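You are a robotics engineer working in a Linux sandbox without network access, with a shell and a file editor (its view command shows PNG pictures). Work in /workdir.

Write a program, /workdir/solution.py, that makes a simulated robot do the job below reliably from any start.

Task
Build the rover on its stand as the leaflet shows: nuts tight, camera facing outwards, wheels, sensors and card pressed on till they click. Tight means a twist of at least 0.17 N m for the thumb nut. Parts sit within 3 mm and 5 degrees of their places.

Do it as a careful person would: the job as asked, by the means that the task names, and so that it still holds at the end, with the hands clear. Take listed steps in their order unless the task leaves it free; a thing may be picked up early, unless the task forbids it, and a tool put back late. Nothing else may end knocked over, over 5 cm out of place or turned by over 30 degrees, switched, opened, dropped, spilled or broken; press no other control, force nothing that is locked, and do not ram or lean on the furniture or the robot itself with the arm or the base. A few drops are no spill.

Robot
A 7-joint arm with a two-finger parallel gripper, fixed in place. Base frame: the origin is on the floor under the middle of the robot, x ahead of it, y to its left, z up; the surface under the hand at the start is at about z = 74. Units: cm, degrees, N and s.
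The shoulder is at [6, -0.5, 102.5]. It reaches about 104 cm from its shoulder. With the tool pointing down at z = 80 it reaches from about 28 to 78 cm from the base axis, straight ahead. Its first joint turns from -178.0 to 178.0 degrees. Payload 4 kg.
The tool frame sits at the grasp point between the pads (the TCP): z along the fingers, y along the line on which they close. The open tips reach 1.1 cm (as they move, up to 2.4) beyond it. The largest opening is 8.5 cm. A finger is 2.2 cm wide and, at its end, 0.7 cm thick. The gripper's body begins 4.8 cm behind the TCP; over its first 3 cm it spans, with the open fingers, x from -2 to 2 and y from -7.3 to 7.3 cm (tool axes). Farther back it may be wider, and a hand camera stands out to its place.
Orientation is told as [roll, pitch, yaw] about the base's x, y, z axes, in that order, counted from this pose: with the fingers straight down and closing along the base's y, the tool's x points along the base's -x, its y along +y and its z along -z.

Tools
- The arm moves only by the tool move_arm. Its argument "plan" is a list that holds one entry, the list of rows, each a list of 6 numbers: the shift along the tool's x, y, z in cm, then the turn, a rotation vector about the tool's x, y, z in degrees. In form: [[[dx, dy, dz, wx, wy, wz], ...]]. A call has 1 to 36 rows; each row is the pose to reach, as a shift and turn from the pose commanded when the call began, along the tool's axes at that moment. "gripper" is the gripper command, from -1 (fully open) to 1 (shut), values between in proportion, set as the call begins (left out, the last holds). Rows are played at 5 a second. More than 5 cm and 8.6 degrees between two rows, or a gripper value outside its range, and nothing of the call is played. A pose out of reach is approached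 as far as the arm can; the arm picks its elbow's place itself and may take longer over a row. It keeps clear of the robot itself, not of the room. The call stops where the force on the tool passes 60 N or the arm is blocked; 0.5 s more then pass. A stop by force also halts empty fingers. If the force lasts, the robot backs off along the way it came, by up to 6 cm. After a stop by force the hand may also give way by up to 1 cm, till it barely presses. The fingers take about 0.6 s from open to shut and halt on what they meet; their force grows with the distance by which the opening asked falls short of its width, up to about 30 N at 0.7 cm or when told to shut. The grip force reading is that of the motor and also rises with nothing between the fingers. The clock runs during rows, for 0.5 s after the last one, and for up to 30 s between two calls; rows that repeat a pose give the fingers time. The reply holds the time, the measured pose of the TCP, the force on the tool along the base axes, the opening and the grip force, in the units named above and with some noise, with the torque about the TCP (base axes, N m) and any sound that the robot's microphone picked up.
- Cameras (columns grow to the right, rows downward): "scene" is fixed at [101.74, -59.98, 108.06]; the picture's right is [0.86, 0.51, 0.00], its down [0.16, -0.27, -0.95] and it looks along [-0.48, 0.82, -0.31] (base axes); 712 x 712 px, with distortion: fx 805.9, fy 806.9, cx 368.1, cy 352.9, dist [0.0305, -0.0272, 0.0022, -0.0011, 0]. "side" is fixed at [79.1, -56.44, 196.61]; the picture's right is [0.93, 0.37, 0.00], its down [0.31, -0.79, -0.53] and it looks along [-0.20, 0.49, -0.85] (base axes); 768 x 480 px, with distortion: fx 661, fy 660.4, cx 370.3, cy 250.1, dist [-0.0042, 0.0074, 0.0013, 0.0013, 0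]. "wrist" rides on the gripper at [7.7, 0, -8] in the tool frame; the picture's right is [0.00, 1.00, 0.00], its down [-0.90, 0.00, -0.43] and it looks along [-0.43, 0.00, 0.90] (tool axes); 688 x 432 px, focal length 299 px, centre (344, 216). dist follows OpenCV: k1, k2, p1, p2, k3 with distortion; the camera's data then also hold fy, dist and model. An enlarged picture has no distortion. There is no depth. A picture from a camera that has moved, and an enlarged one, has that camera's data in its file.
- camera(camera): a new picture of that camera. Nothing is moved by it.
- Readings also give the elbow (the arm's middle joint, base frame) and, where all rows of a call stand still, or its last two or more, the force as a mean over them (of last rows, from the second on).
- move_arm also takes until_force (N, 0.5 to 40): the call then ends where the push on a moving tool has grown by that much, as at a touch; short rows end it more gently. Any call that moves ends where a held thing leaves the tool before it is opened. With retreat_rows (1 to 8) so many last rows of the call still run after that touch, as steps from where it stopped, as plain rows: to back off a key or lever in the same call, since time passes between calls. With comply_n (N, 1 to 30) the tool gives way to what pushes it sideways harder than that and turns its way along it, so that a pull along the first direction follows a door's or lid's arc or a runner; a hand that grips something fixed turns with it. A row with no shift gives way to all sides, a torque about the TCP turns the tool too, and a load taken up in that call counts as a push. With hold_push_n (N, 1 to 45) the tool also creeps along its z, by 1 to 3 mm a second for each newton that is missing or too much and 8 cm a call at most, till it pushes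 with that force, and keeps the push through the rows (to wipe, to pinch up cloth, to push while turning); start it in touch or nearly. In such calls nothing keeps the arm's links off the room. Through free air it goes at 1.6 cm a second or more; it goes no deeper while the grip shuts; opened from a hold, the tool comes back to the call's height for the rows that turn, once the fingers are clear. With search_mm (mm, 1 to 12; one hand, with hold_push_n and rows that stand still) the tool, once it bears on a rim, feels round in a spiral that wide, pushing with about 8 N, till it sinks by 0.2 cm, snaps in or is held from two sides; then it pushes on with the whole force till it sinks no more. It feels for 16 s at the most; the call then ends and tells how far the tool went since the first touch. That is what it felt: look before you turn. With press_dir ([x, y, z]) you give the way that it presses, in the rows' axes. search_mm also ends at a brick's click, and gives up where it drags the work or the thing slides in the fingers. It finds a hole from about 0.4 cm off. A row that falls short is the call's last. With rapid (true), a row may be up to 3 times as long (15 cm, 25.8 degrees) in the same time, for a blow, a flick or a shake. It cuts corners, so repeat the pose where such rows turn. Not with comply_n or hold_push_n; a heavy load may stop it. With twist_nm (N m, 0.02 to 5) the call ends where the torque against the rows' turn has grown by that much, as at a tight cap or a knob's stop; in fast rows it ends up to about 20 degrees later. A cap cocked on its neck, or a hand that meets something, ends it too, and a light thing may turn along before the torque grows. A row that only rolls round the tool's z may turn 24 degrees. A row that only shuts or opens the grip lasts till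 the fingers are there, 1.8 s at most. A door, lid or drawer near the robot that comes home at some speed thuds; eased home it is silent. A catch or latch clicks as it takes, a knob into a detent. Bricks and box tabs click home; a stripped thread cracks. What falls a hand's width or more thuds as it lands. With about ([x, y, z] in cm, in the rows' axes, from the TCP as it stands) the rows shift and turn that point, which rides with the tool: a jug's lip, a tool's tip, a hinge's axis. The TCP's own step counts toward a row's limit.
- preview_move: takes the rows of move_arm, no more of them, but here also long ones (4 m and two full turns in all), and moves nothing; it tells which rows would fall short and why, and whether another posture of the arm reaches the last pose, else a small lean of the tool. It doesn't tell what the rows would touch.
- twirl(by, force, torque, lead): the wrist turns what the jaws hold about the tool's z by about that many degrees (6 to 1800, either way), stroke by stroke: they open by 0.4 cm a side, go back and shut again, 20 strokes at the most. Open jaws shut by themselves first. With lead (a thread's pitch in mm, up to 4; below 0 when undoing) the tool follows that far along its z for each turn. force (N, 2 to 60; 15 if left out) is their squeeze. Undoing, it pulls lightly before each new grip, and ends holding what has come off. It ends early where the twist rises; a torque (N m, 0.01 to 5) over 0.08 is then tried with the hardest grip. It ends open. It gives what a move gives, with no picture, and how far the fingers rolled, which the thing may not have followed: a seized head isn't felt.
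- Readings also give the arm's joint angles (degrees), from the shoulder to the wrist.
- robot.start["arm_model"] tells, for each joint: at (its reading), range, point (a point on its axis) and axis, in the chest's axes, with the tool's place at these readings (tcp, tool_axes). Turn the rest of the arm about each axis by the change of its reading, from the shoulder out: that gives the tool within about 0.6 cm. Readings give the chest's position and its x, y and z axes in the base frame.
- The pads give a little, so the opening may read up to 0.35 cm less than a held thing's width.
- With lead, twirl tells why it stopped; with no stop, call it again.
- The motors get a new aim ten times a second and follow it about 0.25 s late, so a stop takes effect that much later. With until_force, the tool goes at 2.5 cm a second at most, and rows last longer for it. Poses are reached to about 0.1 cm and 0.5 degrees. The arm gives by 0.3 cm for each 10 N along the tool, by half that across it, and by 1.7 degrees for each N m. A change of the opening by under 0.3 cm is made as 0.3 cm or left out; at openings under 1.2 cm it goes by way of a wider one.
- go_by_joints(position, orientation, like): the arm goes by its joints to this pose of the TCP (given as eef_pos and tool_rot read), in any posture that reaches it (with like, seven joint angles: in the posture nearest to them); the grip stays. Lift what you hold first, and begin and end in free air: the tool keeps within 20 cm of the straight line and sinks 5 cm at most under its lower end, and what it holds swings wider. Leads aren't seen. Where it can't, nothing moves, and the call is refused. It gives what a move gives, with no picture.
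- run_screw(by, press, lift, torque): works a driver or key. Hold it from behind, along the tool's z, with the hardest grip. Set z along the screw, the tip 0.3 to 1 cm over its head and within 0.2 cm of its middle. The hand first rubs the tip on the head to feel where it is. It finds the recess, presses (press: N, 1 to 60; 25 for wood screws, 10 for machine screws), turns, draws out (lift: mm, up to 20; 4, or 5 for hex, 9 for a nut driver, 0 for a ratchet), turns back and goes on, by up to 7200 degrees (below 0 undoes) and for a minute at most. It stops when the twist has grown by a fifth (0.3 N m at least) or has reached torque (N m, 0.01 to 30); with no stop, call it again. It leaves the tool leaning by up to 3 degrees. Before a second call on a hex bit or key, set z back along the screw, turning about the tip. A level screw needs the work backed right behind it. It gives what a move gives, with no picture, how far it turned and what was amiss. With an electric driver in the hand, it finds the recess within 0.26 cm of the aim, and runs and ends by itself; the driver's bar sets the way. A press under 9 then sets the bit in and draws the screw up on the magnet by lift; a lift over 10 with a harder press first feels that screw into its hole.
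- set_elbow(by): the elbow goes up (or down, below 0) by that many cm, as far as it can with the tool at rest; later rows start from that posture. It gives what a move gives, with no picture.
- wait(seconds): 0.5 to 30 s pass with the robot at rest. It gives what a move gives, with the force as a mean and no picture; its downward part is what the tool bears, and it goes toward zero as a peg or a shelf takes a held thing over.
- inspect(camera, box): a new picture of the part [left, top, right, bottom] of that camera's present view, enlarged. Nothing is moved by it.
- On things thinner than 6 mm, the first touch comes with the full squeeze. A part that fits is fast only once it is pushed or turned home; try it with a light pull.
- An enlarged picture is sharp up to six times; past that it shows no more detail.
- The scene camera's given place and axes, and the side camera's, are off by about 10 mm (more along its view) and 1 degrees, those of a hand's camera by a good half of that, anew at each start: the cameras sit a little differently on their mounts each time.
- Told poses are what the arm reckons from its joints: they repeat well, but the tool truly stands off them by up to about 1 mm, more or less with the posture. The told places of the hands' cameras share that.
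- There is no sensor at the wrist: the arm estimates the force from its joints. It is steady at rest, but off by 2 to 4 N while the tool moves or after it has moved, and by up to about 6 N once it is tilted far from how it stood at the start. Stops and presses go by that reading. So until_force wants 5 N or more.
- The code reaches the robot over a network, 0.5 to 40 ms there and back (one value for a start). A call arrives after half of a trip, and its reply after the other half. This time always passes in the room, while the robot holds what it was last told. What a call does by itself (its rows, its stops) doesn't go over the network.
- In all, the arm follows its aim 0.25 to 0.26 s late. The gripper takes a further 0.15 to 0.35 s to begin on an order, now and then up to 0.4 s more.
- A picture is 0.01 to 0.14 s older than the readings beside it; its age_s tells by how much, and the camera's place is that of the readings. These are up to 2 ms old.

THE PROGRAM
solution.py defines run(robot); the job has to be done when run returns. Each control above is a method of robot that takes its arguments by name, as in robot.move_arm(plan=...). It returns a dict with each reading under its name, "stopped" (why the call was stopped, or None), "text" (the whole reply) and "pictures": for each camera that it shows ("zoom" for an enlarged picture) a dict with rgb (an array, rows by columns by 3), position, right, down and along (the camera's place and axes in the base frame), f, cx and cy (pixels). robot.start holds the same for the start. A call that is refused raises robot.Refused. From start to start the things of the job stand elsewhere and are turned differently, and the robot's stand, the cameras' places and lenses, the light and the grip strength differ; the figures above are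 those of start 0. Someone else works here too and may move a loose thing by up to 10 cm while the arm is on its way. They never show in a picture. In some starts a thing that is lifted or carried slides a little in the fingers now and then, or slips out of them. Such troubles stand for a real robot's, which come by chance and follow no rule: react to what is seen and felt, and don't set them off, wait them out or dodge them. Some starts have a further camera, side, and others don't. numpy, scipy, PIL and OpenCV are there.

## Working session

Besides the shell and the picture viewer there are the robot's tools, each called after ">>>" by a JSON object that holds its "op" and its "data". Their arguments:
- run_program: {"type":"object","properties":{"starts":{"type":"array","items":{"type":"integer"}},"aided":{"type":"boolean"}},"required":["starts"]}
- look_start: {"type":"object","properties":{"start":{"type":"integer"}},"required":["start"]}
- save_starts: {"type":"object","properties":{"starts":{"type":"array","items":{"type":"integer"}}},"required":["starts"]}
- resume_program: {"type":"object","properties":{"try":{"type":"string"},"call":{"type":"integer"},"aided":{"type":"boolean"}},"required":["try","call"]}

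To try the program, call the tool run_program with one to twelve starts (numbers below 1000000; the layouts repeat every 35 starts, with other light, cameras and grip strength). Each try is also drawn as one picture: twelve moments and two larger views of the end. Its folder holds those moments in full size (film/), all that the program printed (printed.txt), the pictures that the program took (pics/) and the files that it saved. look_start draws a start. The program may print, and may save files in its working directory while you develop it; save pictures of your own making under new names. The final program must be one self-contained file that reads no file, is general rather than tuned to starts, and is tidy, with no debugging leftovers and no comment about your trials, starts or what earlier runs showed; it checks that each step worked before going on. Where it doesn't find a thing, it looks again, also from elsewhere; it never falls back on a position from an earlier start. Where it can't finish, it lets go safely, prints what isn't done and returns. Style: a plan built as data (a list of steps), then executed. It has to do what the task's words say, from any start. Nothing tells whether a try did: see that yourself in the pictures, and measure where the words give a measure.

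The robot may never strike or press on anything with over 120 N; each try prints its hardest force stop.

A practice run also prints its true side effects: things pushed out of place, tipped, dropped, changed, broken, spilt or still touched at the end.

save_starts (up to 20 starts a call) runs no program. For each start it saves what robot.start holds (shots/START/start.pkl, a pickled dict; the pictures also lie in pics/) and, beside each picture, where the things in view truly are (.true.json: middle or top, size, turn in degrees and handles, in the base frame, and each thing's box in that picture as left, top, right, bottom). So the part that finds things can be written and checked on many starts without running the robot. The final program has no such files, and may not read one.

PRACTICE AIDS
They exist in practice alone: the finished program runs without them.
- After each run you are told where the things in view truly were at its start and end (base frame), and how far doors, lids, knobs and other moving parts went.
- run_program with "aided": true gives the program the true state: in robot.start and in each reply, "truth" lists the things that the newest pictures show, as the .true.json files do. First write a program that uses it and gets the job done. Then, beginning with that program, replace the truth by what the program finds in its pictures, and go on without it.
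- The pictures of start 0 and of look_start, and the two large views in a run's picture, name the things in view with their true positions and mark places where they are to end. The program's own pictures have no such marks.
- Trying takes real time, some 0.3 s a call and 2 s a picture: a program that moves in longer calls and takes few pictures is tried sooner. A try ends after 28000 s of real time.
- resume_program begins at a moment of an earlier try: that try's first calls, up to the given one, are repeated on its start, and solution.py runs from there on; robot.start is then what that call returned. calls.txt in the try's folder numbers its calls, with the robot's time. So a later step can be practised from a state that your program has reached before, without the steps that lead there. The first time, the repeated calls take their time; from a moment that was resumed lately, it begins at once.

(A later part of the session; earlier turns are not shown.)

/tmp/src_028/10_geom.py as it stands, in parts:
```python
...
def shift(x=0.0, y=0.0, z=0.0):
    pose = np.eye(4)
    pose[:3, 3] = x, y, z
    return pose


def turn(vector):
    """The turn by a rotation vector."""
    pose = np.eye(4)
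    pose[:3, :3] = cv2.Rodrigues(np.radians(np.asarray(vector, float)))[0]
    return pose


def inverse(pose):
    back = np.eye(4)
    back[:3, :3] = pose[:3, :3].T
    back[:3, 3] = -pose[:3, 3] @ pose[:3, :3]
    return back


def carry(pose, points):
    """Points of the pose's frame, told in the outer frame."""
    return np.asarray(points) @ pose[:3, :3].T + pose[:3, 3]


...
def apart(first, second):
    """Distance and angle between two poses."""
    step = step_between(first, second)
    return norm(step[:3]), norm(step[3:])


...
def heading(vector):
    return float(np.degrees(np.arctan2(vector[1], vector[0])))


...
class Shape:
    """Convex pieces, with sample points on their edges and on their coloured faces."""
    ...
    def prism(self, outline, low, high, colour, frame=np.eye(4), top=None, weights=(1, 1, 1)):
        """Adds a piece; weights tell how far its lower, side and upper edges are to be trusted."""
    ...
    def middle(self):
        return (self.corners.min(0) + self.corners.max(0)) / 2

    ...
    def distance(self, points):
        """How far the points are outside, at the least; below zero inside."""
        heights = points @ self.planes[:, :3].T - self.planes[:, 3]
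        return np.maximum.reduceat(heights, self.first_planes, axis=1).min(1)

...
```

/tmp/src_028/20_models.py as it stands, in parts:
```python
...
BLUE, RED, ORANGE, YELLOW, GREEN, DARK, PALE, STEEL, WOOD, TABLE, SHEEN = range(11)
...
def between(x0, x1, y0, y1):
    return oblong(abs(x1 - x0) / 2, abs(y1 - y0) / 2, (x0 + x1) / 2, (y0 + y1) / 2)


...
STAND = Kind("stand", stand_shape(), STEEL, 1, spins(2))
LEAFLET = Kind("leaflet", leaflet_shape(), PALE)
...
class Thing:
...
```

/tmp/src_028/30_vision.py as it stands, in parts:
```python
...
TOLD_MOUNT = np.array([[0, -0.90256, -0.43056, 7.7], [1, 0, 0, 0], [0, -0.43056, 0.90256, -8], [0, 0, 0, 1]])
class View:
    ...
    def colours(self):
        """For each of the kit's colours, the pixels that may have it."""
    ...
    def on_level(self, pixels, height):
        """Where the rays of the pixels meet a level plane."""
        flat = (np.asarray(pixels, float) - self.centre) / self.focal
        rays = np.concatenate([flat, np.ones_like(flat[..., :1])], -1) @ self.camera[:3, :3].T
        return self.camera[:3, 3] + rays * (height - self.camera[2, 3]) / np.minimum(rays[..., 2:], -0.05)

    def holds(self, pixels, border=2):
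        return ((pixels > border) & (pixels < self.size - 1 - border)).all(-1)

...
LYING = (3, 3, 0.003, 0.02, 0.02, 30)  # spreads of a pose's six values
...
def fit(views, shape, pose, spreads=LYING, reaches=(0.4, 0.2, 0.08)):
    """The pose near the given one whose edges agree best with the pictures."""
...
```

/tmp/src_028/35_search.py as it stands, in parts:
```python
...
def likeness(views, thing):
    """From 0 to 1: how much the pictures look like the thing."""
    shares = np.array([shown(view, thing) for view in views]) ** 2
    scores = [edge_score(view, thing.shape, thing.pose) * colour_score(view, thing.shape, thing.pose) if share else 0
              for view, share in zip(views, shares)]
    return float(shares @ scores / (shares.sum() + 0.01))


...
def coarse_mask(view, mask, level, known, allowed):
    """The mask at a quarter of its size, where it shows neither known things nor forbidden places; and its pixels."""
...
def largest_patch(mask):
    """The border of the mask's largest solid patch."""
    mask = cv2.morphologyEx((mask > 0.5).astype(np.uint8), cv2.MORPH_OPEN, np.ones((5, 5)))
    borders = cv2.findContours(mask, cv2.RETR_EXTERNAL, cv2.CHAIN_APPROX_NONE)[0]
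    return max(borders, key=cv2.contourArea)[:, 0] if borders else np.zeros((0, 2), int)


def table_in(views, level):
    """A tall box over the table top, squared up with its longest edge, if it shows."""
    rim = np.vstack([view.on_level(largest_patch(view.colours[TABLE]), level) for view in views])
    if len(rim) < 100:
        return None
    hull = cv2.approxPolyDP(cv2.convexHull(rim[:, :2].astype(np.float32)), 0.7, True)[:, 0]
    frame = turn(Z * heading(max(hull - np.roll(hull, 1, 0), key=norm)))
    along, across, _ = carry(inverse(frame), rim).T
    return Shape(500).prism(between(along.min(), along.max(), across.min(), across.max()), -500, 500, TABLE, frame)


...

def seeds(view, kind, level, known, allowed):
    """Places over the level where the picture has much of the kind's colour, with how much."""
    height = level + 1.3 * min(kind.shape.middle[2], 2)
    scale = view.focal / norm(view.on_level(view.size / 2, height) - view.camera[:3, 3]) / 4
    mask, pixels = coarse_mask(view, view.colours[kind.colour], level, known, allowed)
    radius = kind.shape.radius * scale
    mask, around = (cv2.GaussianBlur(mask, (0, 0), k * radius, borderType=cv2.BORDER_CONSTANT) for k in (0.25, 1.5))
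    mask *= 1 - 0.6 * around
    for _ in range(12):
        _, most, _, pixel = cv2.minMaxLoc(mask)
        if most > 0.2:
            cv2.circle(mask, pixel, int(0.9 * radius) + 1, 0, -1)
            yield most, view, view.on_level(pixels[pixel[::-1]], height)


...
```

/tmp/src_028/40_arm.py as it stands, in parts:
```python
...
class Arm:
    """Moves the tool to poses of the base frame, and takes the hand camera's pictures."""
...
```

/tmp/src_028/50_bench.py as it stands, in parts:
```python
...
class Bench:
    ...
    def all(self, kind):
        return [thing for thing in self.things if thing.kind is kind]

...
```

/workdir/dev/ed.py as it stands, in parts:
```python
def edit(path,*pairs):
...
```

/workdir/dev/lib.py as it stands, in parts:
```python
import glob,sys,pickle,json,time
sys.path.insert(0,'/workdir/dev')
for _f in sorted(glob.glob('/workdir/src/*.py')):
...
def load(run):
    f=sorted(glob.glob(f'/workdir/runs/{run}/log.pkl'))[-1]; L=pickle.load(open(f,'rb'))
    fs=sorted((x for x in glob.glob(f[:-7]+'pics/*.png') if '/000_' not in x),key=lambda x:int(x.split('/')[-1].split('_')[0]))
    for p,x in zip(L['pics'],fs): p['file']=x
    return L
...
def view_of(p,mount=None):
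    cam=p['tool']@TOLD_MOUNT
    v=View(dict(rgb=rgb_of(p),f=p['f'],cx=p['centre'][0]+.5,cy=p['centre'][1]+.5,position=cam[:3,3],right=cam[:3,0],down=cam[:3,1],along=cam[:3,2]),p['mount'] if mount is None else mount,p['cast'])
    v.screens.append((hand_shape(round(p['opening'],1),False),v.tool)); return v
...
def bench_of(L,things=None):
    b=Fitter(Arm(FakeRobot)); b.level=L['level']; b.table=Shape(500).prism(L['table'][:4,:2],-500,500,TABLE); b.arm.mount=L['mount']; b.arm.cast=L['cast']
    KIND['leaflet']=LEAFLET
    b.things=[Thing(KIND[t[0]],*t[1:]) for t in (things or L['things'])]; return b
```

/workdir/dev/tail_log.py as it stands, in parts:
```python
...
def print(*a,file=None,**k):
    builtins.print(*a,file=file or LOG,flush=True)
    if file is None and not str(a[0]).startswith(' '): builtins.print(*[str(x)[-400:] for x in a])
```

View /tmp/a.png

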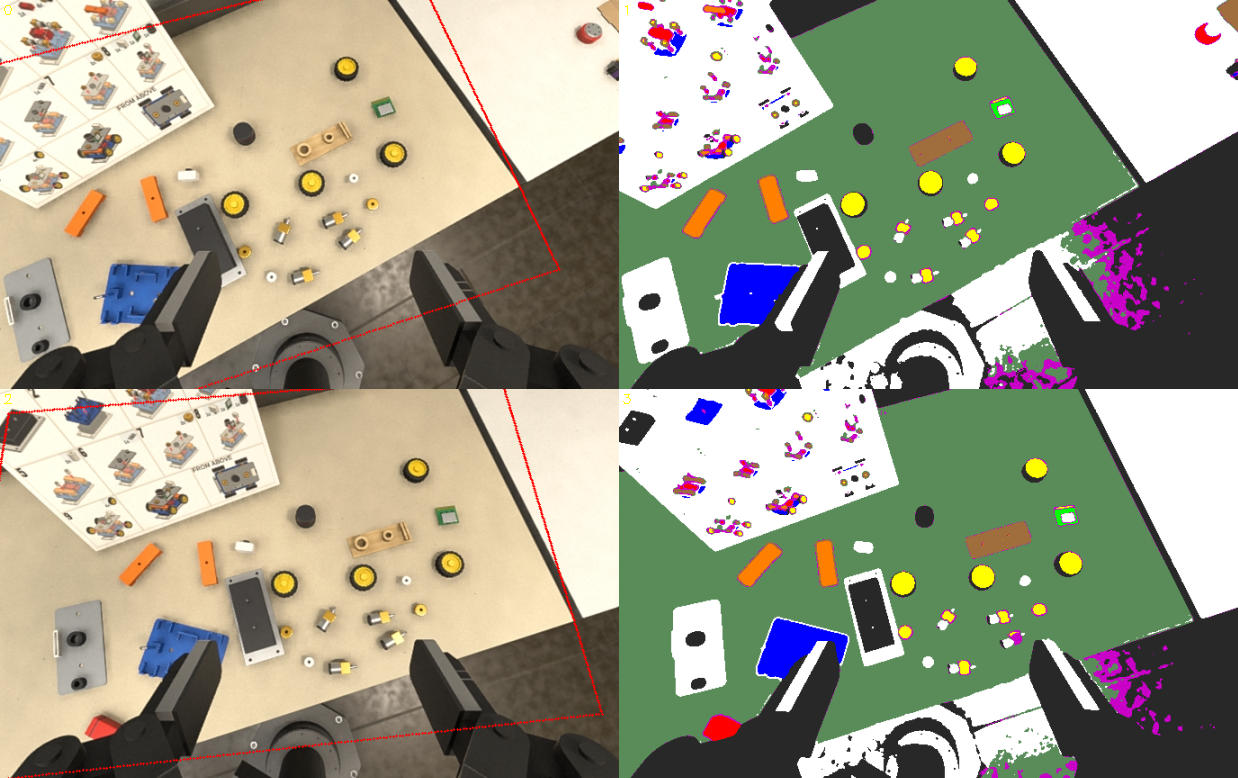

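```bash
cd /workdir; python - <<'E'
import sys; sys.path.insert(0,'/workdir/dev')
from ed import edit
edit('/workdir/src/35_search.py',
(("def table_in(","\n\ndef seeds"),
'''def front_edge(border, width):
    """A frame on the longest straight stretch of the border's near half, with x pointing away from the robot."""
    stretches = []
    for yaw in heading(border.mean(0)) + np.arange(-50, 50, 0.5):
        frame = shift(*border.mean(0)) @ turn(Z * yaw)
        back, aside, _ = carry(inverse(frame), border).T
        stretch, depth = max(((aside[abs(back - depth) < width], depth) for depth in np.linspace(back.min(), 0, 150)),
                             key=lambda entry: len(entry[0]))
        stretches.append((len(stretch), frame @ shift(depth, np.median(stretch))))
    return max(stretches, key=lambda entry: entry[0])[1]


def table_in(views, level):
    """A tall box over the table top, if that shows."""
    borders = [(view, largest_patch(view.colours[TABLE])) for view in views]
    rim = np.vstack([view.on_level(border, level) for view, border in borders])
    within = np.concatenate([view.holds(border) for view, border in borders])
    if within.sum() < 100:
        return None
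    frame = front_edge(rim[within], 0.5)
    back, aside, _ = carry(inverse(frame), rim).T
    return Shape(500).prism(between(0, back.max(), *np.percentile(aside[back > 0], (1, 99))), -500, 500, TABLE, frame)


def find_leaflet(view, level, allowed):
    """The leaflet, if it shows: the largest patch that covers the table, with its straight foot in front."""
    mask, pixels = coarse_mask(view, ~view.colours[TABLE], level, [], allowed)
    columns, rows = largest_patch(mask).T
    if not len(rows):
        return []
    foot = front_edge(view.on_level(pixels[rows, columns], level), 0.7)
    guesses = [Thing(LEAFLET, fit([view], LEAFLET.shape, foot @ shift(y=y), LYING, (2, 1, 0.5)))
               for y in (-6, -3, 0, 3, 6)]
    best = max(guesses, key=lambda guess: likeness([view], guess))
    best.score = likeness([view], best)
    return [best] if likeness([view], best) > 0.15 else []
'''))
E
cat > dev/tb.py <<'E'
from lib import *
seen=set(); sh=Arm(FakeRobot).shoulder
for f in sorted(glob.glob('/workdir/runs/02[1-9]*/log.pkl')+glob.glob('/workdir/runs/03*/log.pkl'))[::-1]:
    run=f.split('/')[-2]; n=run.split('start')[1]
    if n in seen: continue
    L=load(run); P=[p for p in L['pics'][1:6] if p['tool'][2,3]>116 and 'file' in p]
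    if not P or len(L['things'])<20: continue
    seen.add(n); out=[]; b=bench_of(L); old=b.all(LEAFLET)
    for m,lv in ((TOLD_MOUNT,74),(L['mount'],L['level'])):
        vs=[view_of(p,m) for p in P]; t=time.process_time(); T=table_in(vs,lv); t=time.process_time()-t
        front=max(T.planes[:4],key=lambda p:p[:3]@sh-p[3]); ahead=heading(-front[:3]); c=carry(inverse(shift(*sh)@turn(Z*ahead)),T.corners)
        out+=[f'{ahead:.1f} x {c[:,0].min():.1f}..{c[:,0].max():.0f} y {c[:,1].min():.0f}..{c[:,1].max():.0f}']
    b.table=T; off=[t.kind.name for t in b.things if t.kind is not LEAFLET and T.distance(t.middle[None]*(1,1,0))[0]>-1.5]; b.things=b.all(STAND); lf=find_leaflet(vs[-1],b.level,b.on_table)
    T0=table_in([view_of(L['pics'][0])],74)
    print(n,' | '.join(out),lf and old and (round(lf[0].score,2),round(apart(lf[0].pose,old[0].pose)[0],1)),off,T0 and round(heading(T0.middle-sh)),round(t,1))
E
cd dev; python tb.py; cd ..; grep "examine camera" runs/028_start132/log.txt | sed 's/  */ /g' | cut -c1-40 | awk 'NR%4==2' | head -12
```

```text
136 44.9 x 34.9..106 y -70..56 | 44.9 x 34.5..103 y -70..53 (0.53, 0.0) [] 35 0.2
135 45.2 x 24.1..93 y -61..59 | 45.0 x 24.7..94 y -61..59 (0.51, 0.0) [] 27 0.3
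133 44.7 x 28.8..98 y -75..48 | 44.3 x 29.7..99 y -75..48 (0.49, 0.0) [] 16 0.2
132 44.9 x 29.8..99 y -66..47 | 45.0 x 29.6..99 y -66..48 (0.52, 0.0) [] 21 0.3
131 44.5 x 25.2..93 y -50..74 | 45.1 x 24.7..94 y -50..75 (0.58, 0.0) [] 42 0.3
130 45.6 x 23.8..95 y -74..49 | 45.5 x 24.4..94 y -71..48 (0.56, 0.0) [] 27 0.3
128 44.8 x 31.1..99 y -65..52 | 45.5 x 29.6..99 y -66..52 (0.5, 0.0) [] 16 0.3
127 45.5 x 29.1..100 y -47..81 | 45.8 x 29.5..99 y -46..79 (0.54, 0.0) [] 41 0.3
126 45.4 x 23.8..93 y -75..46 | 45.1 x 24.3..93 y -75..45 (0.5, 0.0) [] 14 0.2
125 45.6 x 24.1..94 y -72..47 | 45.2 x 24.4..93 y -71..49 (0.5, 0.0) [] 16 0.3
124 44.7 x 35.3..106 y -66..55 | 44.4 x 34.6..103 y -64..53 (0.53, 0.0) [] 19 0.2
123 45.8 x 30.1..98 y -75..42 | 45.2 x 29.1..99 y -75..43 [] [] 15 0.3
121 45.5 x 24.6..95 y -71..55 | 45.3 x 24.5..94 y -71..54 (0.53, 0.0) [] 41 0.2
120 44.7 x 39.6..110 y -70..44 | 45.4 x 39.3..109 y -71..43 (0.5, 0.0) ['wheel'] 26 0.2
119 45.2 x 30.4..98 y -66..51 | 45.1 x 29.4..98 y -65..54 (0.5, 0.0) [] 32 0.2
118 45.7 x 24.7..93 y -75..48 | 45.3 x 24.7..93 y -75..50 (0.55, 0.0) [] 22 0.3
116 45.1 x 29.8..98 y -71..53 | 45.3 x 29.6..99 y -70..54 (0.5, 0.0) [] 27 0.3
115 45.8 x 34.4..102 y -74..46 | 45.4 x 34.1..103 y -76..47 (0.56, 0.0) [] 14 0.2
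114 44.9 x 34.0..103 y -70..56 | 44.8 x 34.6..103 y -70..55 (0.55, 0.0) [] 25 0.2
113 44.7 x 24.3..91 y -65..55 | 45.4 x 24.5..93 y -66..58 (0.47, 0.0) [] 23 0.3
112 45.5 x 39.0..107 y -60..66 | 44.9 x 39.2..107 y -60..65 (0.53, 0.0) [] 49 0.2
1004 45.0 x 33.8..105 y -60..59 | 44.7 x 34.4..103 y -60..56 (0.43, 0.0) ['clamp', 'spacer'] 24 0.2
99 45.7 x 34.8..104 y -64..60 | 46.0 x 34.3..103 y -67..58 (0.55, 0.0) [] 30 0.3
87 45.3 x 23.1..93 y -61..62 | 44.4 x 24.5..93 y -60..61 (0.47, 0.0) [] 52 0.2
75 44.7 x 24.0..91 y -69..52 | 45.2 x 24.2..93 y -71..53 (0.5, 0.0) [] 23 0.3
70 45.7 x 24.9..92 y -75..48 | 45.0 x 24.7..94 y -75..50 (0.56, 0.0) [] 46 0.3
47 45.6 x 29.5..99 y -76..45 | 45.2 x 29.7..99 y -76..44 (0.5, 0.0) [] 25 0.2
40 45.4 x 24.8..94 y -62..55 | 45.4 x 24.4..93 y -61..55 (0.5, 0.7) ['camera', 'spacer'] 51 0.2
37 44.6 x 34.8..104 y -75..51 | 45.0 x 34.4..103 y -75..50 (0.51, 0.8) [] 40 0.2
36 44.6 x 30.8..100 y -71..50 | 45.0 x 29.7..98 y -70..49 (0.54, 1.4) [] 18 0.2
 [231] examine camera p232 0.21 [ 0.04 -
 [268] examine camera p314 0.28 [ 0.01 -
 [277] examine camera p320 0.20 [ -1.08 
 [311] examine camera p386 0.47 [-0.01 0
 [332] examine camera p418 0.28 [-0.01 -
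 [350] examine camera p446 0.35 [-0.07 0
 [368] examine camera p497 0.63 [-0.04 -
 [391] examine camera p551 0.28 [ 0.11 0
 [408] examine camera p566 0.26 [ 0.02 -
```

```bash
cd /workdir && ls && wc -l src/*.py && ls dev && cat dev/build.sh && cat dev/tb.py
```

```text
__pycache__
dev
pics
runs
shots
solution.py
src
start0
  223 src/10_geom.py
  344 src/20_models.py
  213 src/30_vision.py
  234 src/35_search.py
  166 src/40_arm.py
  240 src/50_bench.py
  274 src/60_hand.py
  266 src/70_steps.py
 1960 total
base0.py
build.sh
c1.py
calib0.py
d1.py
d2.py
d3.py
d4.py
d5.py
d6.py
d7.py
df2.py
dimfit.py
ed.py
flips.py
fm.py
g1.py
g2.py
lg.sh
lib.py
m1.py
m2.py
m3.py
m4.py
m5.py
m6.py
mock.py
mont.py
mv.sh
names.py
pm.py
scores.py
st1.py
state.py
sv.py
t1.py
t2.py
tail_a.py
tail_b.py
tail_log.py
tail_survey.py
tb.py
v7.py
v8.py
why.py
#!/bin/bash
cd /workdir; cat src/*.py "$@" > solution.py; python -m py_compile solution.py && wc -l solution.py
from lib import *
seen=set(); sh=Arm(FakeRobot).shoulder
for f in sorted(glob.glob('/workdir/runs/02[1-9]*/log.pkl')+glob.glob('/workdir/runs/03*/log.pkl'))[::-1]:
    run=f.split('/')[-2]; n=run.split('start')[1]
    if n in seen: continue
    L=load(run); P=[p for p in L['pics'][1:6] if p['tool'][2,3]>116 and 'file' in p]
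    if not P or len(L['things'])<20: continue
    seen.add(n); out=[]; b=bench_of(L); old=b.all(LEAFLET)
    for m,lv in ((TOLD_MOUNT,74),(L['mount'],L['level'])):
        vs=[view_of(p,m) for p in P]; t=time.process_time(); T=table_in(vs,lv); t=time.process_time()-t
        front=max(T.planes[:4],key=lambda p:p[:3]@sh-p[3]); ahead=heading(-front[:3]); c=carry(inverse(shift(*sh)@turn(Z*ahead)),T.corners)
        out+=[f'{ahead:.1f} x {c[:,0].min():.1f}..{c[:,0].max():.0f} y {c[:,1].min():.0f}..{c[:,1].max():.0f}']
    b.table=T; off=[t.kind.name for t in b.things if t.kind is not LEAFLET and T.distance(t.middle[None]*(1,1,0))[0]>-1.5]; b.things=b.all(STAND); lf=find_leaflet(vs[-1],b.level,b.on_table)
    T0=table_in([view_of(L['pics'][0])],74)
    print(n,' | '.join(out),lf and old and (round(lf[0].score,2),round(apart(lf[0].pose,old[0].pose)[0],1)),off,T0 and round(heading(T0.middle-sh)),round(t,1))
```

```bash
cd /workdir && cat src/10_geom.py src/20_models.py
```

```text
"""Builds the rover of the leaflet on its stand.

Parts are found by fitting solid models to pictures of the hand camera, which is
first calibrated against the stand. PLAN, at the end, lists the leaflet's steps.
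Lengths are in cm and angles in degrees; a pose is a 4 x 4 matrix.
"""
import contextlib
import copy
import functools
import itertools
from dataclasses import dataclass, field

import cv2
import numpy as np
from scipy.spatial.transform import Rotation

X, Y, Z = np.eye(3)


# ---------------------------------------------------------------- poses

def shift(x=0.0, y=0.0, z=0.0):
    pose = np.eye(4)
    pose[:3, 3] = x, y, z
    return pose


def turn(vector):
    """The turn by a rotation vector."""
    pose = np.eye(4)
    pose[:3, :3] = cv2.Rodrigues(np.radians(np.asarray(vector, float)))[0]
    return pose


def inverse(pose):
    back = np.eye(4)
    back[:3, :3] = pose[:3, :3].T
    back[:3, 3] = -pose[:3, 3] @ pose[:3, :3]
    return back


def carry(pose, points):
    """Points of the pose's frame, told in the outer frame."""
    return np.asarray(points) @ pose[:3, :3].T + pose[:3, 3]


def nudged(pose, step):
    """The pose shifted by step[:3] and turned on the spot by step[3:], in the outer axes."""
    moved = turn(step[3:]) @ pose
    moved[:3, 3] = pose[:3, 3] + step[:3]
    return moved


def step_between(first, second):
    """The step for which nudged(first, step) is second."""
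    spin = Rotation.from_matrix(second[:3, :3] @ first[:3, :3].T).as_rotvec(degrees=True)
    return np.r_[second[:3, 3] - first[:3, 3], spin]


def apart(first, second):
    """Distance and angle between two poses."""
    step = step_between(first, second)
    return norm(step[:3]), norm(step[3:])


def nearest(poses, pose):
    """The one of the poses that is turned least from the pose."""
    return min(poses, key=lambda other: apart(other, pose)[1])


def norm(vector):
    return float(np.linalg.norm(vector))


def unit(vectors):
    return vectors / (np.linalg.norm(vectors, axis=-1, keepdims=True) + 1e-12)


def heading(vector):
    return float(np.degrees(np.arctan2(vector[1], vector[0])))


def angle_between(first, second):
    return float(np.degrees(np.arccos(np.clip(unit(first) @ unit(second), -1, 1))))


def swing(first, second):
    """The rotation vector that takes one direction to another by the shortest way."""
    axis = np.cross(first, second)
    return (unit(axis) if norm(axis) > 1e-9 else X) * angle_between(first, second)


def wrapped(angle):
    return (angle + 180) % 360 - 180


# ---------------------------------------------------------------- solid models

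def circle(radius, x=0.0, y=0.0):
    angles = np.linspace(0, 2 * np.pi, 48 if radius > 0.6 else 24, endpoint=False)
    return np.c_[x + radius * np.cos(angles), y + radius * np.sin(angles)]


def oblong(half_x, half_y, x=0.0, y=0.0, corner=0.0):
    signs = np.array([(1, 1), (-1, 1), (-1, -1), (1, -1)])
    middles = signs * (half_x - corner, half_y - corner) + (x, y)
    if not corner:
        return middles
    angles = np.radians(np.arange(4)[:, None] * 90 + np.linspace(0, 90, 6))
    return (middles[:, None] + corner * np.stack([np.cos(angles), np.sin(angles)], -1)).reshape(-1, 2)


ALONG_X = turn(unit(np.ones(3)) * 120)  # outlines in (y, z), drawn out along x
ALONG_Y = turn(X * 90)  # outlines in (x, z), drawn out along -y


class Shape:
    """Convex pieces, with sample points on their edges and on their coloured faces."""

    def __init__(self, spacing):
        self.spacing = spacing
        self.edges = np.zeros((0, 14))  # point, tangent, two face normals, smooth, weight
        self.faces = np.zeros((0, 7))  # point, normal, colour
        self.planes = np.zeros((0, 4))  # normal, offset
        self.first_planes = []
        self.pieces = []  # the corners of each

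    def _add_edges(self, starts, ends, normals, others, weight, contour=True):
        rows = []
        for start, end, normal, other in zip(starts, ends, normals, others):
            length = norm(end - start)
            count = max(1, round(length / self.spacing + 0.013))
            smooth = contour and normal @ other > 0.9
            share = weight * min(1.0, 2 * length / self.spacing)
            rows += [np.r_[start + (end - start) * (k + 0.5) / count, (end - start) / length,
                           normal, other, smooth, share] for k in range(count)]
        if weight:
            self.edges = np.vstack([self.edges, rows])

    def _add_faces(self, polygons, normals, colour):
        triangles = [(p[0], p[k], p[k + 1], normal) for p, normal in zip(polygons, normals)
                     for k in range(1, len(p) - 1)]
        a, b, c, normal = np.array(triangles).transpose(1, 0, 2)
        areas = np.cumsum(np.linalg.norm(np.cross(b - a, c - a), axis=1) / 2)
        count = max(4, int(areas[-1] / (1.7 * self.spacing) ** 2))
        pick = np.searchsorted(areas, (np.arange(count) + 0.5) * areas[-1] / count)
        spread = (0.5 + np.arange(count)[:, None] * (0.754878, 0.569840)) % 1
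        spread = np.where(spread.sum(1, keepdims=True) > 1, 1 - spread, spread)
        points = a[pick] + spread[:, :1] * (b - a)[pick] + spread[:, 1:] * (c - a)[pick]
        self.faces = np.vstack([self.faces, np.c_[points, normal[pick], np.full(count, colour)]])

    def prism(self, outline, low, high, colour, frame=np.eye(4), top=None, weights=(1, 1, 1)):
        """Adds a piece; weights tell how far its lower, side and upper edges are to be trusted."""
        top = outline if top is None else top
        lower = carry(frame, np.c_[outline, np.full(len(outline), low)])
        upper = carry(frame, np.c_[top, np.full(len(top), high)])
        lower_next, upper_next = np.roll(lower, -1, 0), np.roll(upper, -1, 0)
        sides = unit(np.cross(lower_next - lower, upper - lower))
        sides *= np.sign(((lower - lower.mean(0)) * sides).sum(1))[:, None]
        up = np.tile(frame[:3, 2], (len(lower), 1))
        self._add_edges(lower, lower_next, sides, -up, weights[0])
        self._add_edges(lower, upper, sides, np.roll(sides, 1, 0), weights[1])
        self._add_edges(upper, upper_next, sides, up, weights[2])
        self._add_faces([lower, upper, *np.stack([lower, lower_next, upper_next, upper], 1)],
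                        [-up[0], up[0], *sides], colour)
        kept = slice(None, None, 2 if len(lower) > 24 else 1)
        normals = np.vstack([sides[kept], -up[0], up[0]])
        anchors = np.vstack([lower[kept], lower[0], upper[0]])
        self.first_planes.append(len(self.planes))
        self.planes = np.vstack([self.planes, np.c_[normals, (normals * anchors).sum(1)]])
        self.pieces.append(np.vstack([lower[kept], upper[kept]]))
        return self

    def mark(self, outline, level, frame=np.eye(4), facing=1, weight=1.0):
        """Adds the border of a hole or a patch on a flat face."""
        points = carry(frame, np.c_[outline, np.full(len(outline), level)])
        normals = np.tile(facing * frame[:3, 2], (len(points), 1))
        self._add_edges(points, np.roll(points, -1, 0), normals, normals, weight, contour=False)
        return self

    def corners(self):
        return np.vstack(self.pieces)

    def middle(self):
        return (self.corners.min(0) + self.corners.max(0)) / 2

    def radius(self):
        return float(np.linalg.norm(self.corners - self.middle, axis=1).max())

    def cloud(self):
        """Points spread over its surface."""
        points = np.vstack([self.corners, self.edges[:, :3], self.faces[:, :3]])
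        return points[np.unique(np.round(points / 0.45), axis=0, return_index=True)[1]]

    def distance(self, points):
        """How far the points are outside, at the least; below zero inside."""
        heights = points @ self.planes[:, :3].T - self.planes[:, 3]
        return np.maximum.reduceat(heights, self.first_planes, axis=1).min(1)

    def hides(self, points, eye, margin=-0.03):
        """Which points are out of the eye's sight, with the shape grown by the margin."""
        heights = (points @ self.planes[:, :3].T - self.planes[:, 3] - margin).astype(np.float32)
        rates = ((eye - points) @ self.planes[:, :3].T + 1e-9).astype(np.float32)
        crossings = -heights / rates
        enter = np.maximum.reduceat(np.where(rates < 0, crossings, 0), self.first_planes, axis=1)
        leave = np.minimum.reduceat(np.where(rates > 0, crossings, 1), self.first_planes, axis=1)
        return (np.maximum(enter, 0) < np.minimum(leave, 1)).any(1)


def gap(shape, pose, cloud, most=2.0):
    """The least distance from the posed shape to the cloud's points."""
    points = carry(inverse(pose), cloud)
    points = points[((points > shape.corners.min(0) - most) & (points < shape.corners.max(0) + most)).all(1)]
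    return min(most, shape.distance(points).min()) if len(points) else most


def lowest(shape, pose, up=Z):
    return float((carry(pose, shape.corners) @ up).min())


# ---------------------------------------------------------------- the kit

BLUE, RED, ORANGE, YELLOW, GREEN, DARK, PALE, STEEL, WOOD, TABLE, SHEEN = range(11)
BOTH = (-1, 1)
POST_X, POST_TOP = 5.2, 6.4  # the chassis' threaded posts
CAMERA_X, SLOT_Y = 8.6, -3.8  # the deck's small socket and its card slot
SPACER_HEIGHT = 1.82
SHADED_FOOT = (0.25, 1, 1)
PAD = 1.1  # half of a finger's width


def between(x0, x1, y0, y1):
    return oblong(abs(x1 - x0) / 2, abs(y1 - y0) / 2, (x0 + x1) / 2, (y0 + y1) / 2)


def spins(count):
    return [turn(Z * 360 * k / count) for k in range(count)]


def flips(height):
    return [np.eye(4), shift(z=height) @ turn(X * 180)]


def stand_shape():
    shape = Shape(0.25).prism(oblong(9.1, 3.97), 0, 0.6, STEEL, weights=(0.1, 1, 1))
    shape.prism(oblong(6.965, 2.97), 0.6, 2.98, STEEL, weights=SHADED_FOOT)
    for end in BOTH:
        shape.prism(circle(0.345, end * 2.7), 2.98, 3.45, STEEL, weights=SHADED_FOOT)
        shape.mark(circle(0.23, end * 2.7), 3.61, weight=3)
        for side in BOTH:
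            shape.mark(circle(0.337, end * 8.31, side * 2.8), 0.64)
    return shape


def leaflet_shape():
    board = np.array([(0, 0), (0.3, 0), (14.3, 27.4), (14, 27.5)])
    shape = Shape(0.8).prism(board, -21.1, 21.1, PALE, ALONG_Y)
    for panel in ((0.9, 9.7, -20.2, 20.2), (9.7, 18.5, -20.2, 0), (0.9, 18.5, 10.1, 20.2)):
        shape.mark(between(*panel), 0.02, turn(Y * -63.02), weight=0.5)
    return shape


def rest_shape():
    shape = Shape(0.22).prism(between(-6.72, 6.72, -2.39, 2.39), 0, 0.47, WOOD, weights=SHADED_FOOT)
    for x, outer, inner in ((-4.33, 1.49, 0.94), (1.68, 1.09, 0.6)):
        shape.prism(circle(outer, x), 0.47, 1.77, WOOD, weights=SHADED_FOOT).mark(circle(inner, x), 1.77)
    return shape.prism(oblong(0.5, 2, 5.6), 0.47, 1.58, WOOD, weights=SHADED_FOOT)


def chassis_shape():
    shape = Shape(0.25).prism(oblong(7.8, 5.4, corner=0.8), 0, 0.4, BLUE, weights=SHADED_FOOT)
    for end in BOTH:
        x = end * POST_X
        shape.mark(circle(0.39, end * 2.7), 0.4, weight=2)
        shape.prism(oblong(0.89, 0.94, x), 0.4, 1.98, BLUE)
        shape.prism(circle(0.3, x), 1.98, POST_TOP - 0.1, STEEL).mark(circle(0.2, x), POST_TOP, weight=3)
        shape.prism(between(-1.98, 1.98, end * 3.68, end * 3.99), 0.4, 1.58, BLUE)
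        for side in BOTH:
            shape.prism(between(end * 1.72, end * 1.99, side * 2.23, side * 3.68), 0.4, 1.17, BLUE)
            for wall in BOTH:
                shape.prism(between(x + wall * 1.16, x + wall * 1.49, side * 3.31, side * 5.08), 0.4, 1.35, BLUE)
                shape.prism(between(x + wall * 0.5, x + wall * 1.49, side * 5.08, side * 5.39), 0.4, 1.68, BLUE)
    return shape


def deck_shape():
    shape = Shape(0.22).prism(oblong(8.6, 4.6, 1.4, corner=0.8), 0, 0.4, PALE, weights=SHADED_FOOT)
    for end in BOTH:
        shape.mark(circle(0.35, end * POST_X), 0.4, weight=2)
    for x, outer, inner in ((0, 1.48, 0.92), (CAMERA_X, 1.08, 0.62)):
        shape.prism(circle(outer, x), 0.4, 1.6, DARK).mark(circle(inner, x), 1.6)
    return shape.prism(oblong(2.58, 0.45, 0, SLOT_Y), 0.4, 1.3, PALE).mark(oblong(2.26, 0.2, 0, SLOT_Y), 1.3)


def battery_shape():
    shape = Shape(0.15).prism(oblong(3.555, 1.62, corner=0.2), 0.15, 2.1, RED, weights=SHADED_FOOT)
    for end in BOTH:
        shape.prism(oblong(0.13, 1.625, end * 2.41), 0.01, 2.2, STEEL)
    return shape


def motor_shape():
    shape = Shape(0.1).prism(oblong(0.88, 1.08), 0.04, 2.14, YELLOW)
    for radius, start, end, colour in ((1.1, -3.06, -2.72, DARK), (1.1, -2.72, -0.88, STEEL),
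                                       (0.4, 0.88, 1.44, STEEL), (0.25, 1.44, 2.44, STEEL)):
        shape.prism(circle(radius, 0, 1.11), start, end, colour, ALONG_X, weights=(0.7, 1, 0.7))
    return shape


def clamp_shape():
    shape = Shape(0.15).prism(oblong(4.8, 1.45, corner=0.3), 0.44, 1.235, ORANGE)
    shape.mark(circle(0.335), 1.25, weight=2).mark(circle(0.4), 0.43, facing=-1)
    for end, side in itertools.product(BOTH, BOTH):
        shape.prism(between(end * 3.32, end * 4.8, side * 1.17, side * 1.43), 0, 0.44, ORANGE, weights=(0.5, 1, 0))
    return shape


def spacer_shape():
    shape = Shape(0.08).prism(circle(0.91), 0.05, 1.77, PALE)
    for face in flips(SPACER_HEIGHT):
        shape.mark(circle(0.878), 1.83, face).mark(circle(0.397), 1.83, face).mark(circle(0.337), 1.76, face)
    return shape


def nut_shape():
    shape = Shape(0.08).prism(circle(0.89), 0, 0.53, YELLOW, weights=(0.5, 0.5, 0.5))
    shape.prism(circle(1.225), 0.53, 1.29, YELLOW)
    return shape.mark(circle(0.33), 1.29, weight=2).mark(circle(0.33), 0, facing=-1, weight=2)


def camera_shape():
    shape, rounded = Shape(0.1), (0, 1, 0)
    shape.prism(oblong(0.9, 1.79, corner=0.2), 1.4, 3.1, PALE, weights=rounded)
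    shape.prism(oblong(1.79, 1.05, 0, 2.25, 0.2), -0.7, 0.7, PALE, ALONG_X, weights=rounded)
    shape.prism(oblong(0.9, 1.05, 0, 2.25, 0.2), -1.59, 1.59, PALE, ALONG_Y, weights=rounded)
    return shape.prism(circle(0.46), 0, 1.2, DARK).prism(circle(0.745, 0, 2.25), 0.9, 1.4, DARK, ALONG_X)


def lidar_shape():
    shape = Shape(0.12)
    for radius, low, high in ((0.79, 0, 1.08), (2.2, 1.08, 2.37), (2.01, 3.37, 3.88)):
        shape.prism(circle(radius), low, high, DARK)
    shape.mark(circle(2.1), 2.38).prism(circle(1.91), 2.37, 3.37, DARK, weights=(1, 1, 0))
    return shape.prism(circle(2.01), 3.88, 4.08, DARK, top=circle(1.82), weights=(0, 0, 1))


def card_shape():
    """It lies on one of its two shields, with the contacts towards x."""
    shape = Shape(0.1).prism(oblong(2.1, 2.2), 0.43, 0.65, GREEN)
    shield = between(-1.8, 0.3, -1.5, 1.5)
    shape.prism(shield, 0.65, 1.07, STEEL, weights=(0.3, 0.3, 1)).prism(shield, 0, 0.43, STEEL, weights=(1, 0.3, 0.3))
    for level, facing in ((0.65, 1), (0.43, -1)):
        for y in np.linspace(-1.8, 1.8, 10):
            shape.mark(oblong(0.31, 0.13, 1.7, y), level, facing=facing, weight=0.3)
        for y in (-1.2, 0, 1.2):
            shape.mark(oblong(0.23, 0.31, 0.63, y), level + 0.04 * facing, facing=facing, weight=0.3)
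    contacts = [(1.7, y, 0.54 + 0.11 * side, 0, 0, side, YELLOW) for y in np.linspace(-1.8, 1.8, 10) for side in BOTH]
    shape.faces = np.vstack([shape.faces[shape.faces[:, 0] < 1.3], contacts])
    return shape


def wheel_shape():
    """Its bore is in the underside."""
    shape = Shape(0.15).prism(circle(2.8), 0.2, 1.6, DARK)
    shape.prism(circle(1.99), 0.02, 1.78, YELLOW, weights=(1.5, 0, 1.5))
    shape.mark(circle(1.8), 1.76).mark(circle(0.66), 1.81, weight=2)
    return shape.mark(circle(0.33), 0, facing=-1, weight=5)


def rover_shape():
    """About the room that the finished rover takes, in the stand's frame."""
    return Shape(0.4).prism(oblong(8, 6.6), 3, 6.5, BLUE).prism(oblong(10, 4.6), 8.2, 11, PALE)


def tip_reach(opening):
    """How far the finger tips stand beyond the TCP: they swing on links."""
    return float(np.sqrt(5.715 ** 2 - (opening / 2 - 0.55) ** 2) - 3.275)


def with_wrist(shape):
    """Adds the hand's camera and the wrist, in the tool's frame."""
    shape.prism(between(-5.6, 9.9, -1.8, 1.8), -13, -7.4, DARK).prism(between(0, 7.9, -5, 5), -16.5, -13, DARK)
    return shape.prism(circle(4)[::4], -13, -9, DARK).prism(circle(5)[::4], -36, -13, DARK)


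@functools.cache
def hand_shape(opening, whole=True):
    """The hand in the tool's frame; if not whole, only what stands in its own camera's sight."""
    shape, inner, tip = Shape(4), opening / 2, tip_reach(opening)
    links = np.array([(inner, tip - 3.8), (inner + 1.4, tip - 3.8), (inner + 3.1, tip - 4.7),
                      (6.1 + 0.3 * inner, -6), (6.1 + 0.17 * inner, -9.5), (-0.1, -9.5)])
    for side in (np.eye(4), turn(Z * 180)):
        shape.prism(between(-PAD, PAD, inner, inner + 0.75), tip - 3.8, tip, DARK, side)
        shape.prism(between(-1.4, 1.4, inner + 0.3, inner + 3.1), tip - 4.9, tip - 0.55, DARK, side,
                    top=between(-0.8, 0.8, inner + 0.3, inner + 1.33))
        shape.prism(links, -2, 2, DARK, side @ ALONG_X)
    shape.prism(oblong(3.8, 4), -9, -6.5, DARK, top=oblong(2, 4))
    return with_wrist(shape) if whole else shape


WRIST = with_wrist(Shape(4))


@dataclass
class Grip:
    tool: np.ndarray  # the tool's pose in the part's frame
    width: float
    head_on: bool = False  # whether the hand comes along its fingers, not from above

    def way_out(self, tool):
        """The direction in which the open hand leaves."""
        return -tool[:3, 2] if self.head_on else unit(Z - tool[2, 1] * tool[:3, 1])


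def grips(point, closing, width, down=-Z, leans=(0, 15, 30, 45)):
    """Grips on the line through the point, leaning about the closing axis, with the pads reaching down to it."""
    upright, found = np.eye(4), []
    upright[:3] = np.c_[np.cross(closing, down), closing, down, point]
    for lean, flip in itertools.product(sorted({side * lean for lean in leans for side in BOTH}), spins(2)):
        pivot = PAD * (np.cos(np.radians(lean)) + abs(np.sin(np.radians(lean))))
        tool = upright @ shift(z=-pivot) @ turn(Y * lean) @ shift(z=PAD - tip_reach(width)) @ flip
        found.append(Grip(tool, width))
    return found


@dataclass(eq=False)
class Kind:
    name: str
    shape: Shape
    colour: int  # the colour to look for first
    count: int = 1
    symmetries: list = field(default_factory=lambda: spins(1))
    ups: tuple = (Z,)  # its directions that may point up when it rests; the usual one first
    grips: list = field(default_factory=list)
    pinches: list = field(default_factory=list)  # (point, closing axis, width) of all places where it can be held

    def alike(self, pose):
        """The poses in which it looks the same."""
        return [pose @ symmetry for symmetry in self.symmetries]

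    def resting(self, up):
        """Its pose on a level surface, with its middle over the origin."""
        pose = turn(swing(up, Z))
        return shift(*-carry(pose, self.shape.middle)[:2], -carry(pose, self.shape.corners)[:, 2].min()) @ pose

    def directions_like(self, directions):
        return np.vstack([np.array(directions) @ symmetry[:3, :3] for symmetry in self.symmetries])

    def is_resting(self, pose):
        """Whether it lies in one of its usual ways on the level zero."""
        return lowest(self.shape, pose) < 0.15 and (self.directions_like(self.ups) @ pose[2, :3]).max() > 0.987

    def reversals(self):
        """The half turns about its middle that make a difference."""
        chosen = [np.eye(4)]
        for axis in (X, Y, Z):
            half = shift(*self.shape.middle) @ turn(axis * 180) @ shift(*-self.shape.middle)
            if all(apart(like, half)[1] > 1 for other in chosen for like in self.alike(other)):
                chosen.append(half)
        return chosen[1:]

    def aspects(self):
        """Directions, some 20 degrees apart, from which it looks different."""
        chosen = [Z]
        for direction in unit(np.array([at for at in itertools.product(range(-6, 7), repeat=3) if any(at)])):
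            if (self.directions_like(chosen) @ direction).max() < 0.94:
                chosen.append(direction)
        return chosen

    def makeshifts(self):
        """Grips from all sides, the deepest first, that are good for putting it down somewhere else."""
        ups = self.directions_like(self.ups)
        found = [Grip(shift(*point) @ turn(swing(Y, closing)) @ turn(Y * angle)
                      @ shift(aside, 0, depth - tip_reach(width)) @ flip, width, head_on=True)
                 for depth, aside, (point, closing, width), angle, flip
                 in itertools.product((0.8, 0.25), (0, -0.75, 0.75), self.pinches, range(0, 360, 15), spins(2))]
        return [grip for grip in found if (ups @ grip.tool[:3, 2]).min() < -0.49
                and gap(hand_shape(round(grip.width + 0.8, 1)), grip.tool, self.shape.cloud) > 0.2]


STEEP = (0, 30, 45, 55)
STAND = Kind("stand", stand_shape(), STEEL, 1, spins(2))
LEAFLET = Kind("leaflet", leaflet_shape(), PALE)
REST = Kind("wooden rest", rest_shape(), WOOD)
ROVER = Kind("rover", rover_shape(), BLUE)
CHASSIS = Kind(
    "chassis", chassis_shape(), BLUE, 1, spins(2), (Z,), grips((0, 0, 0.6), Y, 8.0, leans=(0, 15)),
    [((0, 0, 1.3), Y, 8.0), ((POST_X, 0, 1.5), X, 1.8), ((POST_X, 0, 1.5), Y, 1.9)])
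DECK = Kind(
    "deck", deck_shape(), PALE, 1, spins(1), (Z,),
    [grip for yaw in (-50, 0, 50, 90) for grip in grips((0, 0, 0.55), turn(Z * yaw)[:3, 1], 2.96)],
    [((x, 0, 1.35), spin[:3, 0], width) for x, width in ((0, 2.96), (CAMERA_X, 2.16)) for spin in spins(12)[:6]])
BATTERY = Kind(
    "battery", battery_shape(), RED, 1, [a @ b for a in spins(2) for b in flips(2.2)], (Z, Y, X),
    grips((0, 0, 1.35), X, 7.2) + grips((0, 0, 1.1), Y, 3.3) + grips((0, -0.8, 1.1), X, 7.2, -Y, STEEP)
    + grips((0.5, 0, 1.1), Y, 3.3, -X, STEEP),
    [((0, 0, 1.1), Y, 3.3), ((0, 0, 1.1), X, 7.2), ((0, 0.7, 1.1), Z, 2.0), ((2.5, 0, 1.1), Y, 3.3)])
MOTOR = Kind(
    "motor", motor_shape(), YELLOW, 4, [shift(z=1.1) @ turn(X * 90 * k) @ shift(z=-1.1) for k in range(4)], (Z, X),
    grips((-0.3, 0, 1.15), Y, 2.2) + grips((-0.9, 0, 1.6), Y, 2.2, -X),
    [((0, 0, 1.3), Y, 2.2), ((-0.3, 0, 1.1), X, 5.5)]
    + [((-2.2, 0, 1.1), turn(X * roll)[:3, 1], 2.2) for roll in (0, 30, 60)])
CLAMP = Kind(
    "clamp", clamp_shape(), ORANGE, 2, spins(2), (Z, -Z, Y, X),
    grips((0, 0, 0.25), Y, 2.9) + grips((0, 0, 1.05), Y, 2.9, Z) + grips((0, 0.2, 0.8), Z, 0.8, -Y)
    + grips((3.4, 0, 0.25), Y, 2.9, leans=(45,)) + grips((3.4, 0, 1.05), Y, 2.9, Z, leans=(45,)),
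    [((x, 0, 0.95), Y, 2.9) for x in (0, 2, 3.6)] + [((2.2, 0.6, 0.84), Z, 0.8), ((2.2, -0.6, 0.84), Z, 0.8)])
SPACER = Kind(
    "spacer", spacer_shape(), PALE, 2, [a @ b for a in spins(24) for b in flips(SPACER_HEIGHT)], (Z, X),
    grips((0, 0, 0.45), Y, 1.8) + grips((-0.76, 0, 1.7), Y, 1.8, -X, STEEP),
    [((0, 0, 1.1), Y, 1.8), ((0, 0, 0.91), Z, 1.8)])
NUT = Kind(
    "thumb nut", nut_shape(), YELLOW, 2, spins(24), (Z, -Z, X),
    grips((0, 0, 0.3), Y, 2.5) + grips((0, 0, 1.15), Y, 2.5, Z, STEEP)
    + grips((-1.1, 0, 1.7), Y, 2.5, -X, STEEP),
    [((0, 0, 0.9), Y, 2.5), ((0, 0, 0.65), Z, 1.3)])
CAMERA = Kind(
    "camera", camera_shape(), PALE, 1, spins(1), (Z, X, -X, Y, -Y, -Z),
    grips((0, 0, 1.55), Y, 3.6) + grips((0, 0, 2.9), Y, 3.6, Z, STEEP)
    + [grip for side in BOTH for grip in grips((-0.7 * side, 0, 2.2), Y, 3.6, -side * X, STEEP)
       + grips((0, -0.8 * side, 2.2), X, 1.8, side * Y, STEEP)],
    [((0, 0, 2.3), Y, 3.6), ((0.25, 0, 2.3), X, 2.3)])
LIDAR = Kind(
    "lidar", lidar_shape(), DARK, 1, spins(24), (Z, unit(X - 0.12 * Z), -Z),
    grips((0, 0, 1.2), Y, 4.4) + grips((-1.2, 0, 2.1), Y, 4.4, -X, STEEP) + grips((0, 0, 3), Y, 4.4, Z, STEEP),
    [((0, 0, 1.9), Y, 4.4)])
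CARD = Kind(
    "card", card_shape(), GREEN, 1, flips(1.08), (Z,), grips((-0.9, 0, 0.12), Y, 4.4, leans=STEEP),
    [((x, 0, 0.54), Y, 4.4) for x in (0, -1.3, 1.3)] + [((0, y, 0.54), X, 4.2) for y in (0, 1.3)])
WHEEL = Kind(
    "wheel", wheel_shape(), YELLOW, 4, spins(24), (Z, -Z, X),
    grips((0, 0, 0.2), Y, 5.6, leans=STEEP) + grips((0, 0, 1.6), Y, 5.6, Z, STEEP)
    + grips((-1.3, 0, 1.6), Y, 5.6, -X, STEEP),
    [((0, 0, 0.9), Y, 5.6), ((1.6, 0, 0.9), Z, 1.8)])
KINDS = [STAND, CHASSIS, DECK, CLAMP, BATTERY, WHEEL, REST, CARD, MOTOR, LIDAR, NUT, CAMERA, SPACER]


@dataclass(eq=False)
class Thing:
    kind: Kind
    pose: np.ndarray
    fitted: bool = False

    @property
    def shape(self):
        return self.kind.shape

    @property
    def middle(self):
        return carry(self.pose, self.shape.middle)

    @property
    def cloud(self):
        return carry(self.pose, self.shape.cloud)

    def distance(self, points):
        return self.shape.distance(carry(inverse(self.pose), points))

    def hides(self, points, eye):
        return self.shape.hides(carry(inverse(self.pose), points), carry(inverse(self.pose), eye))
```

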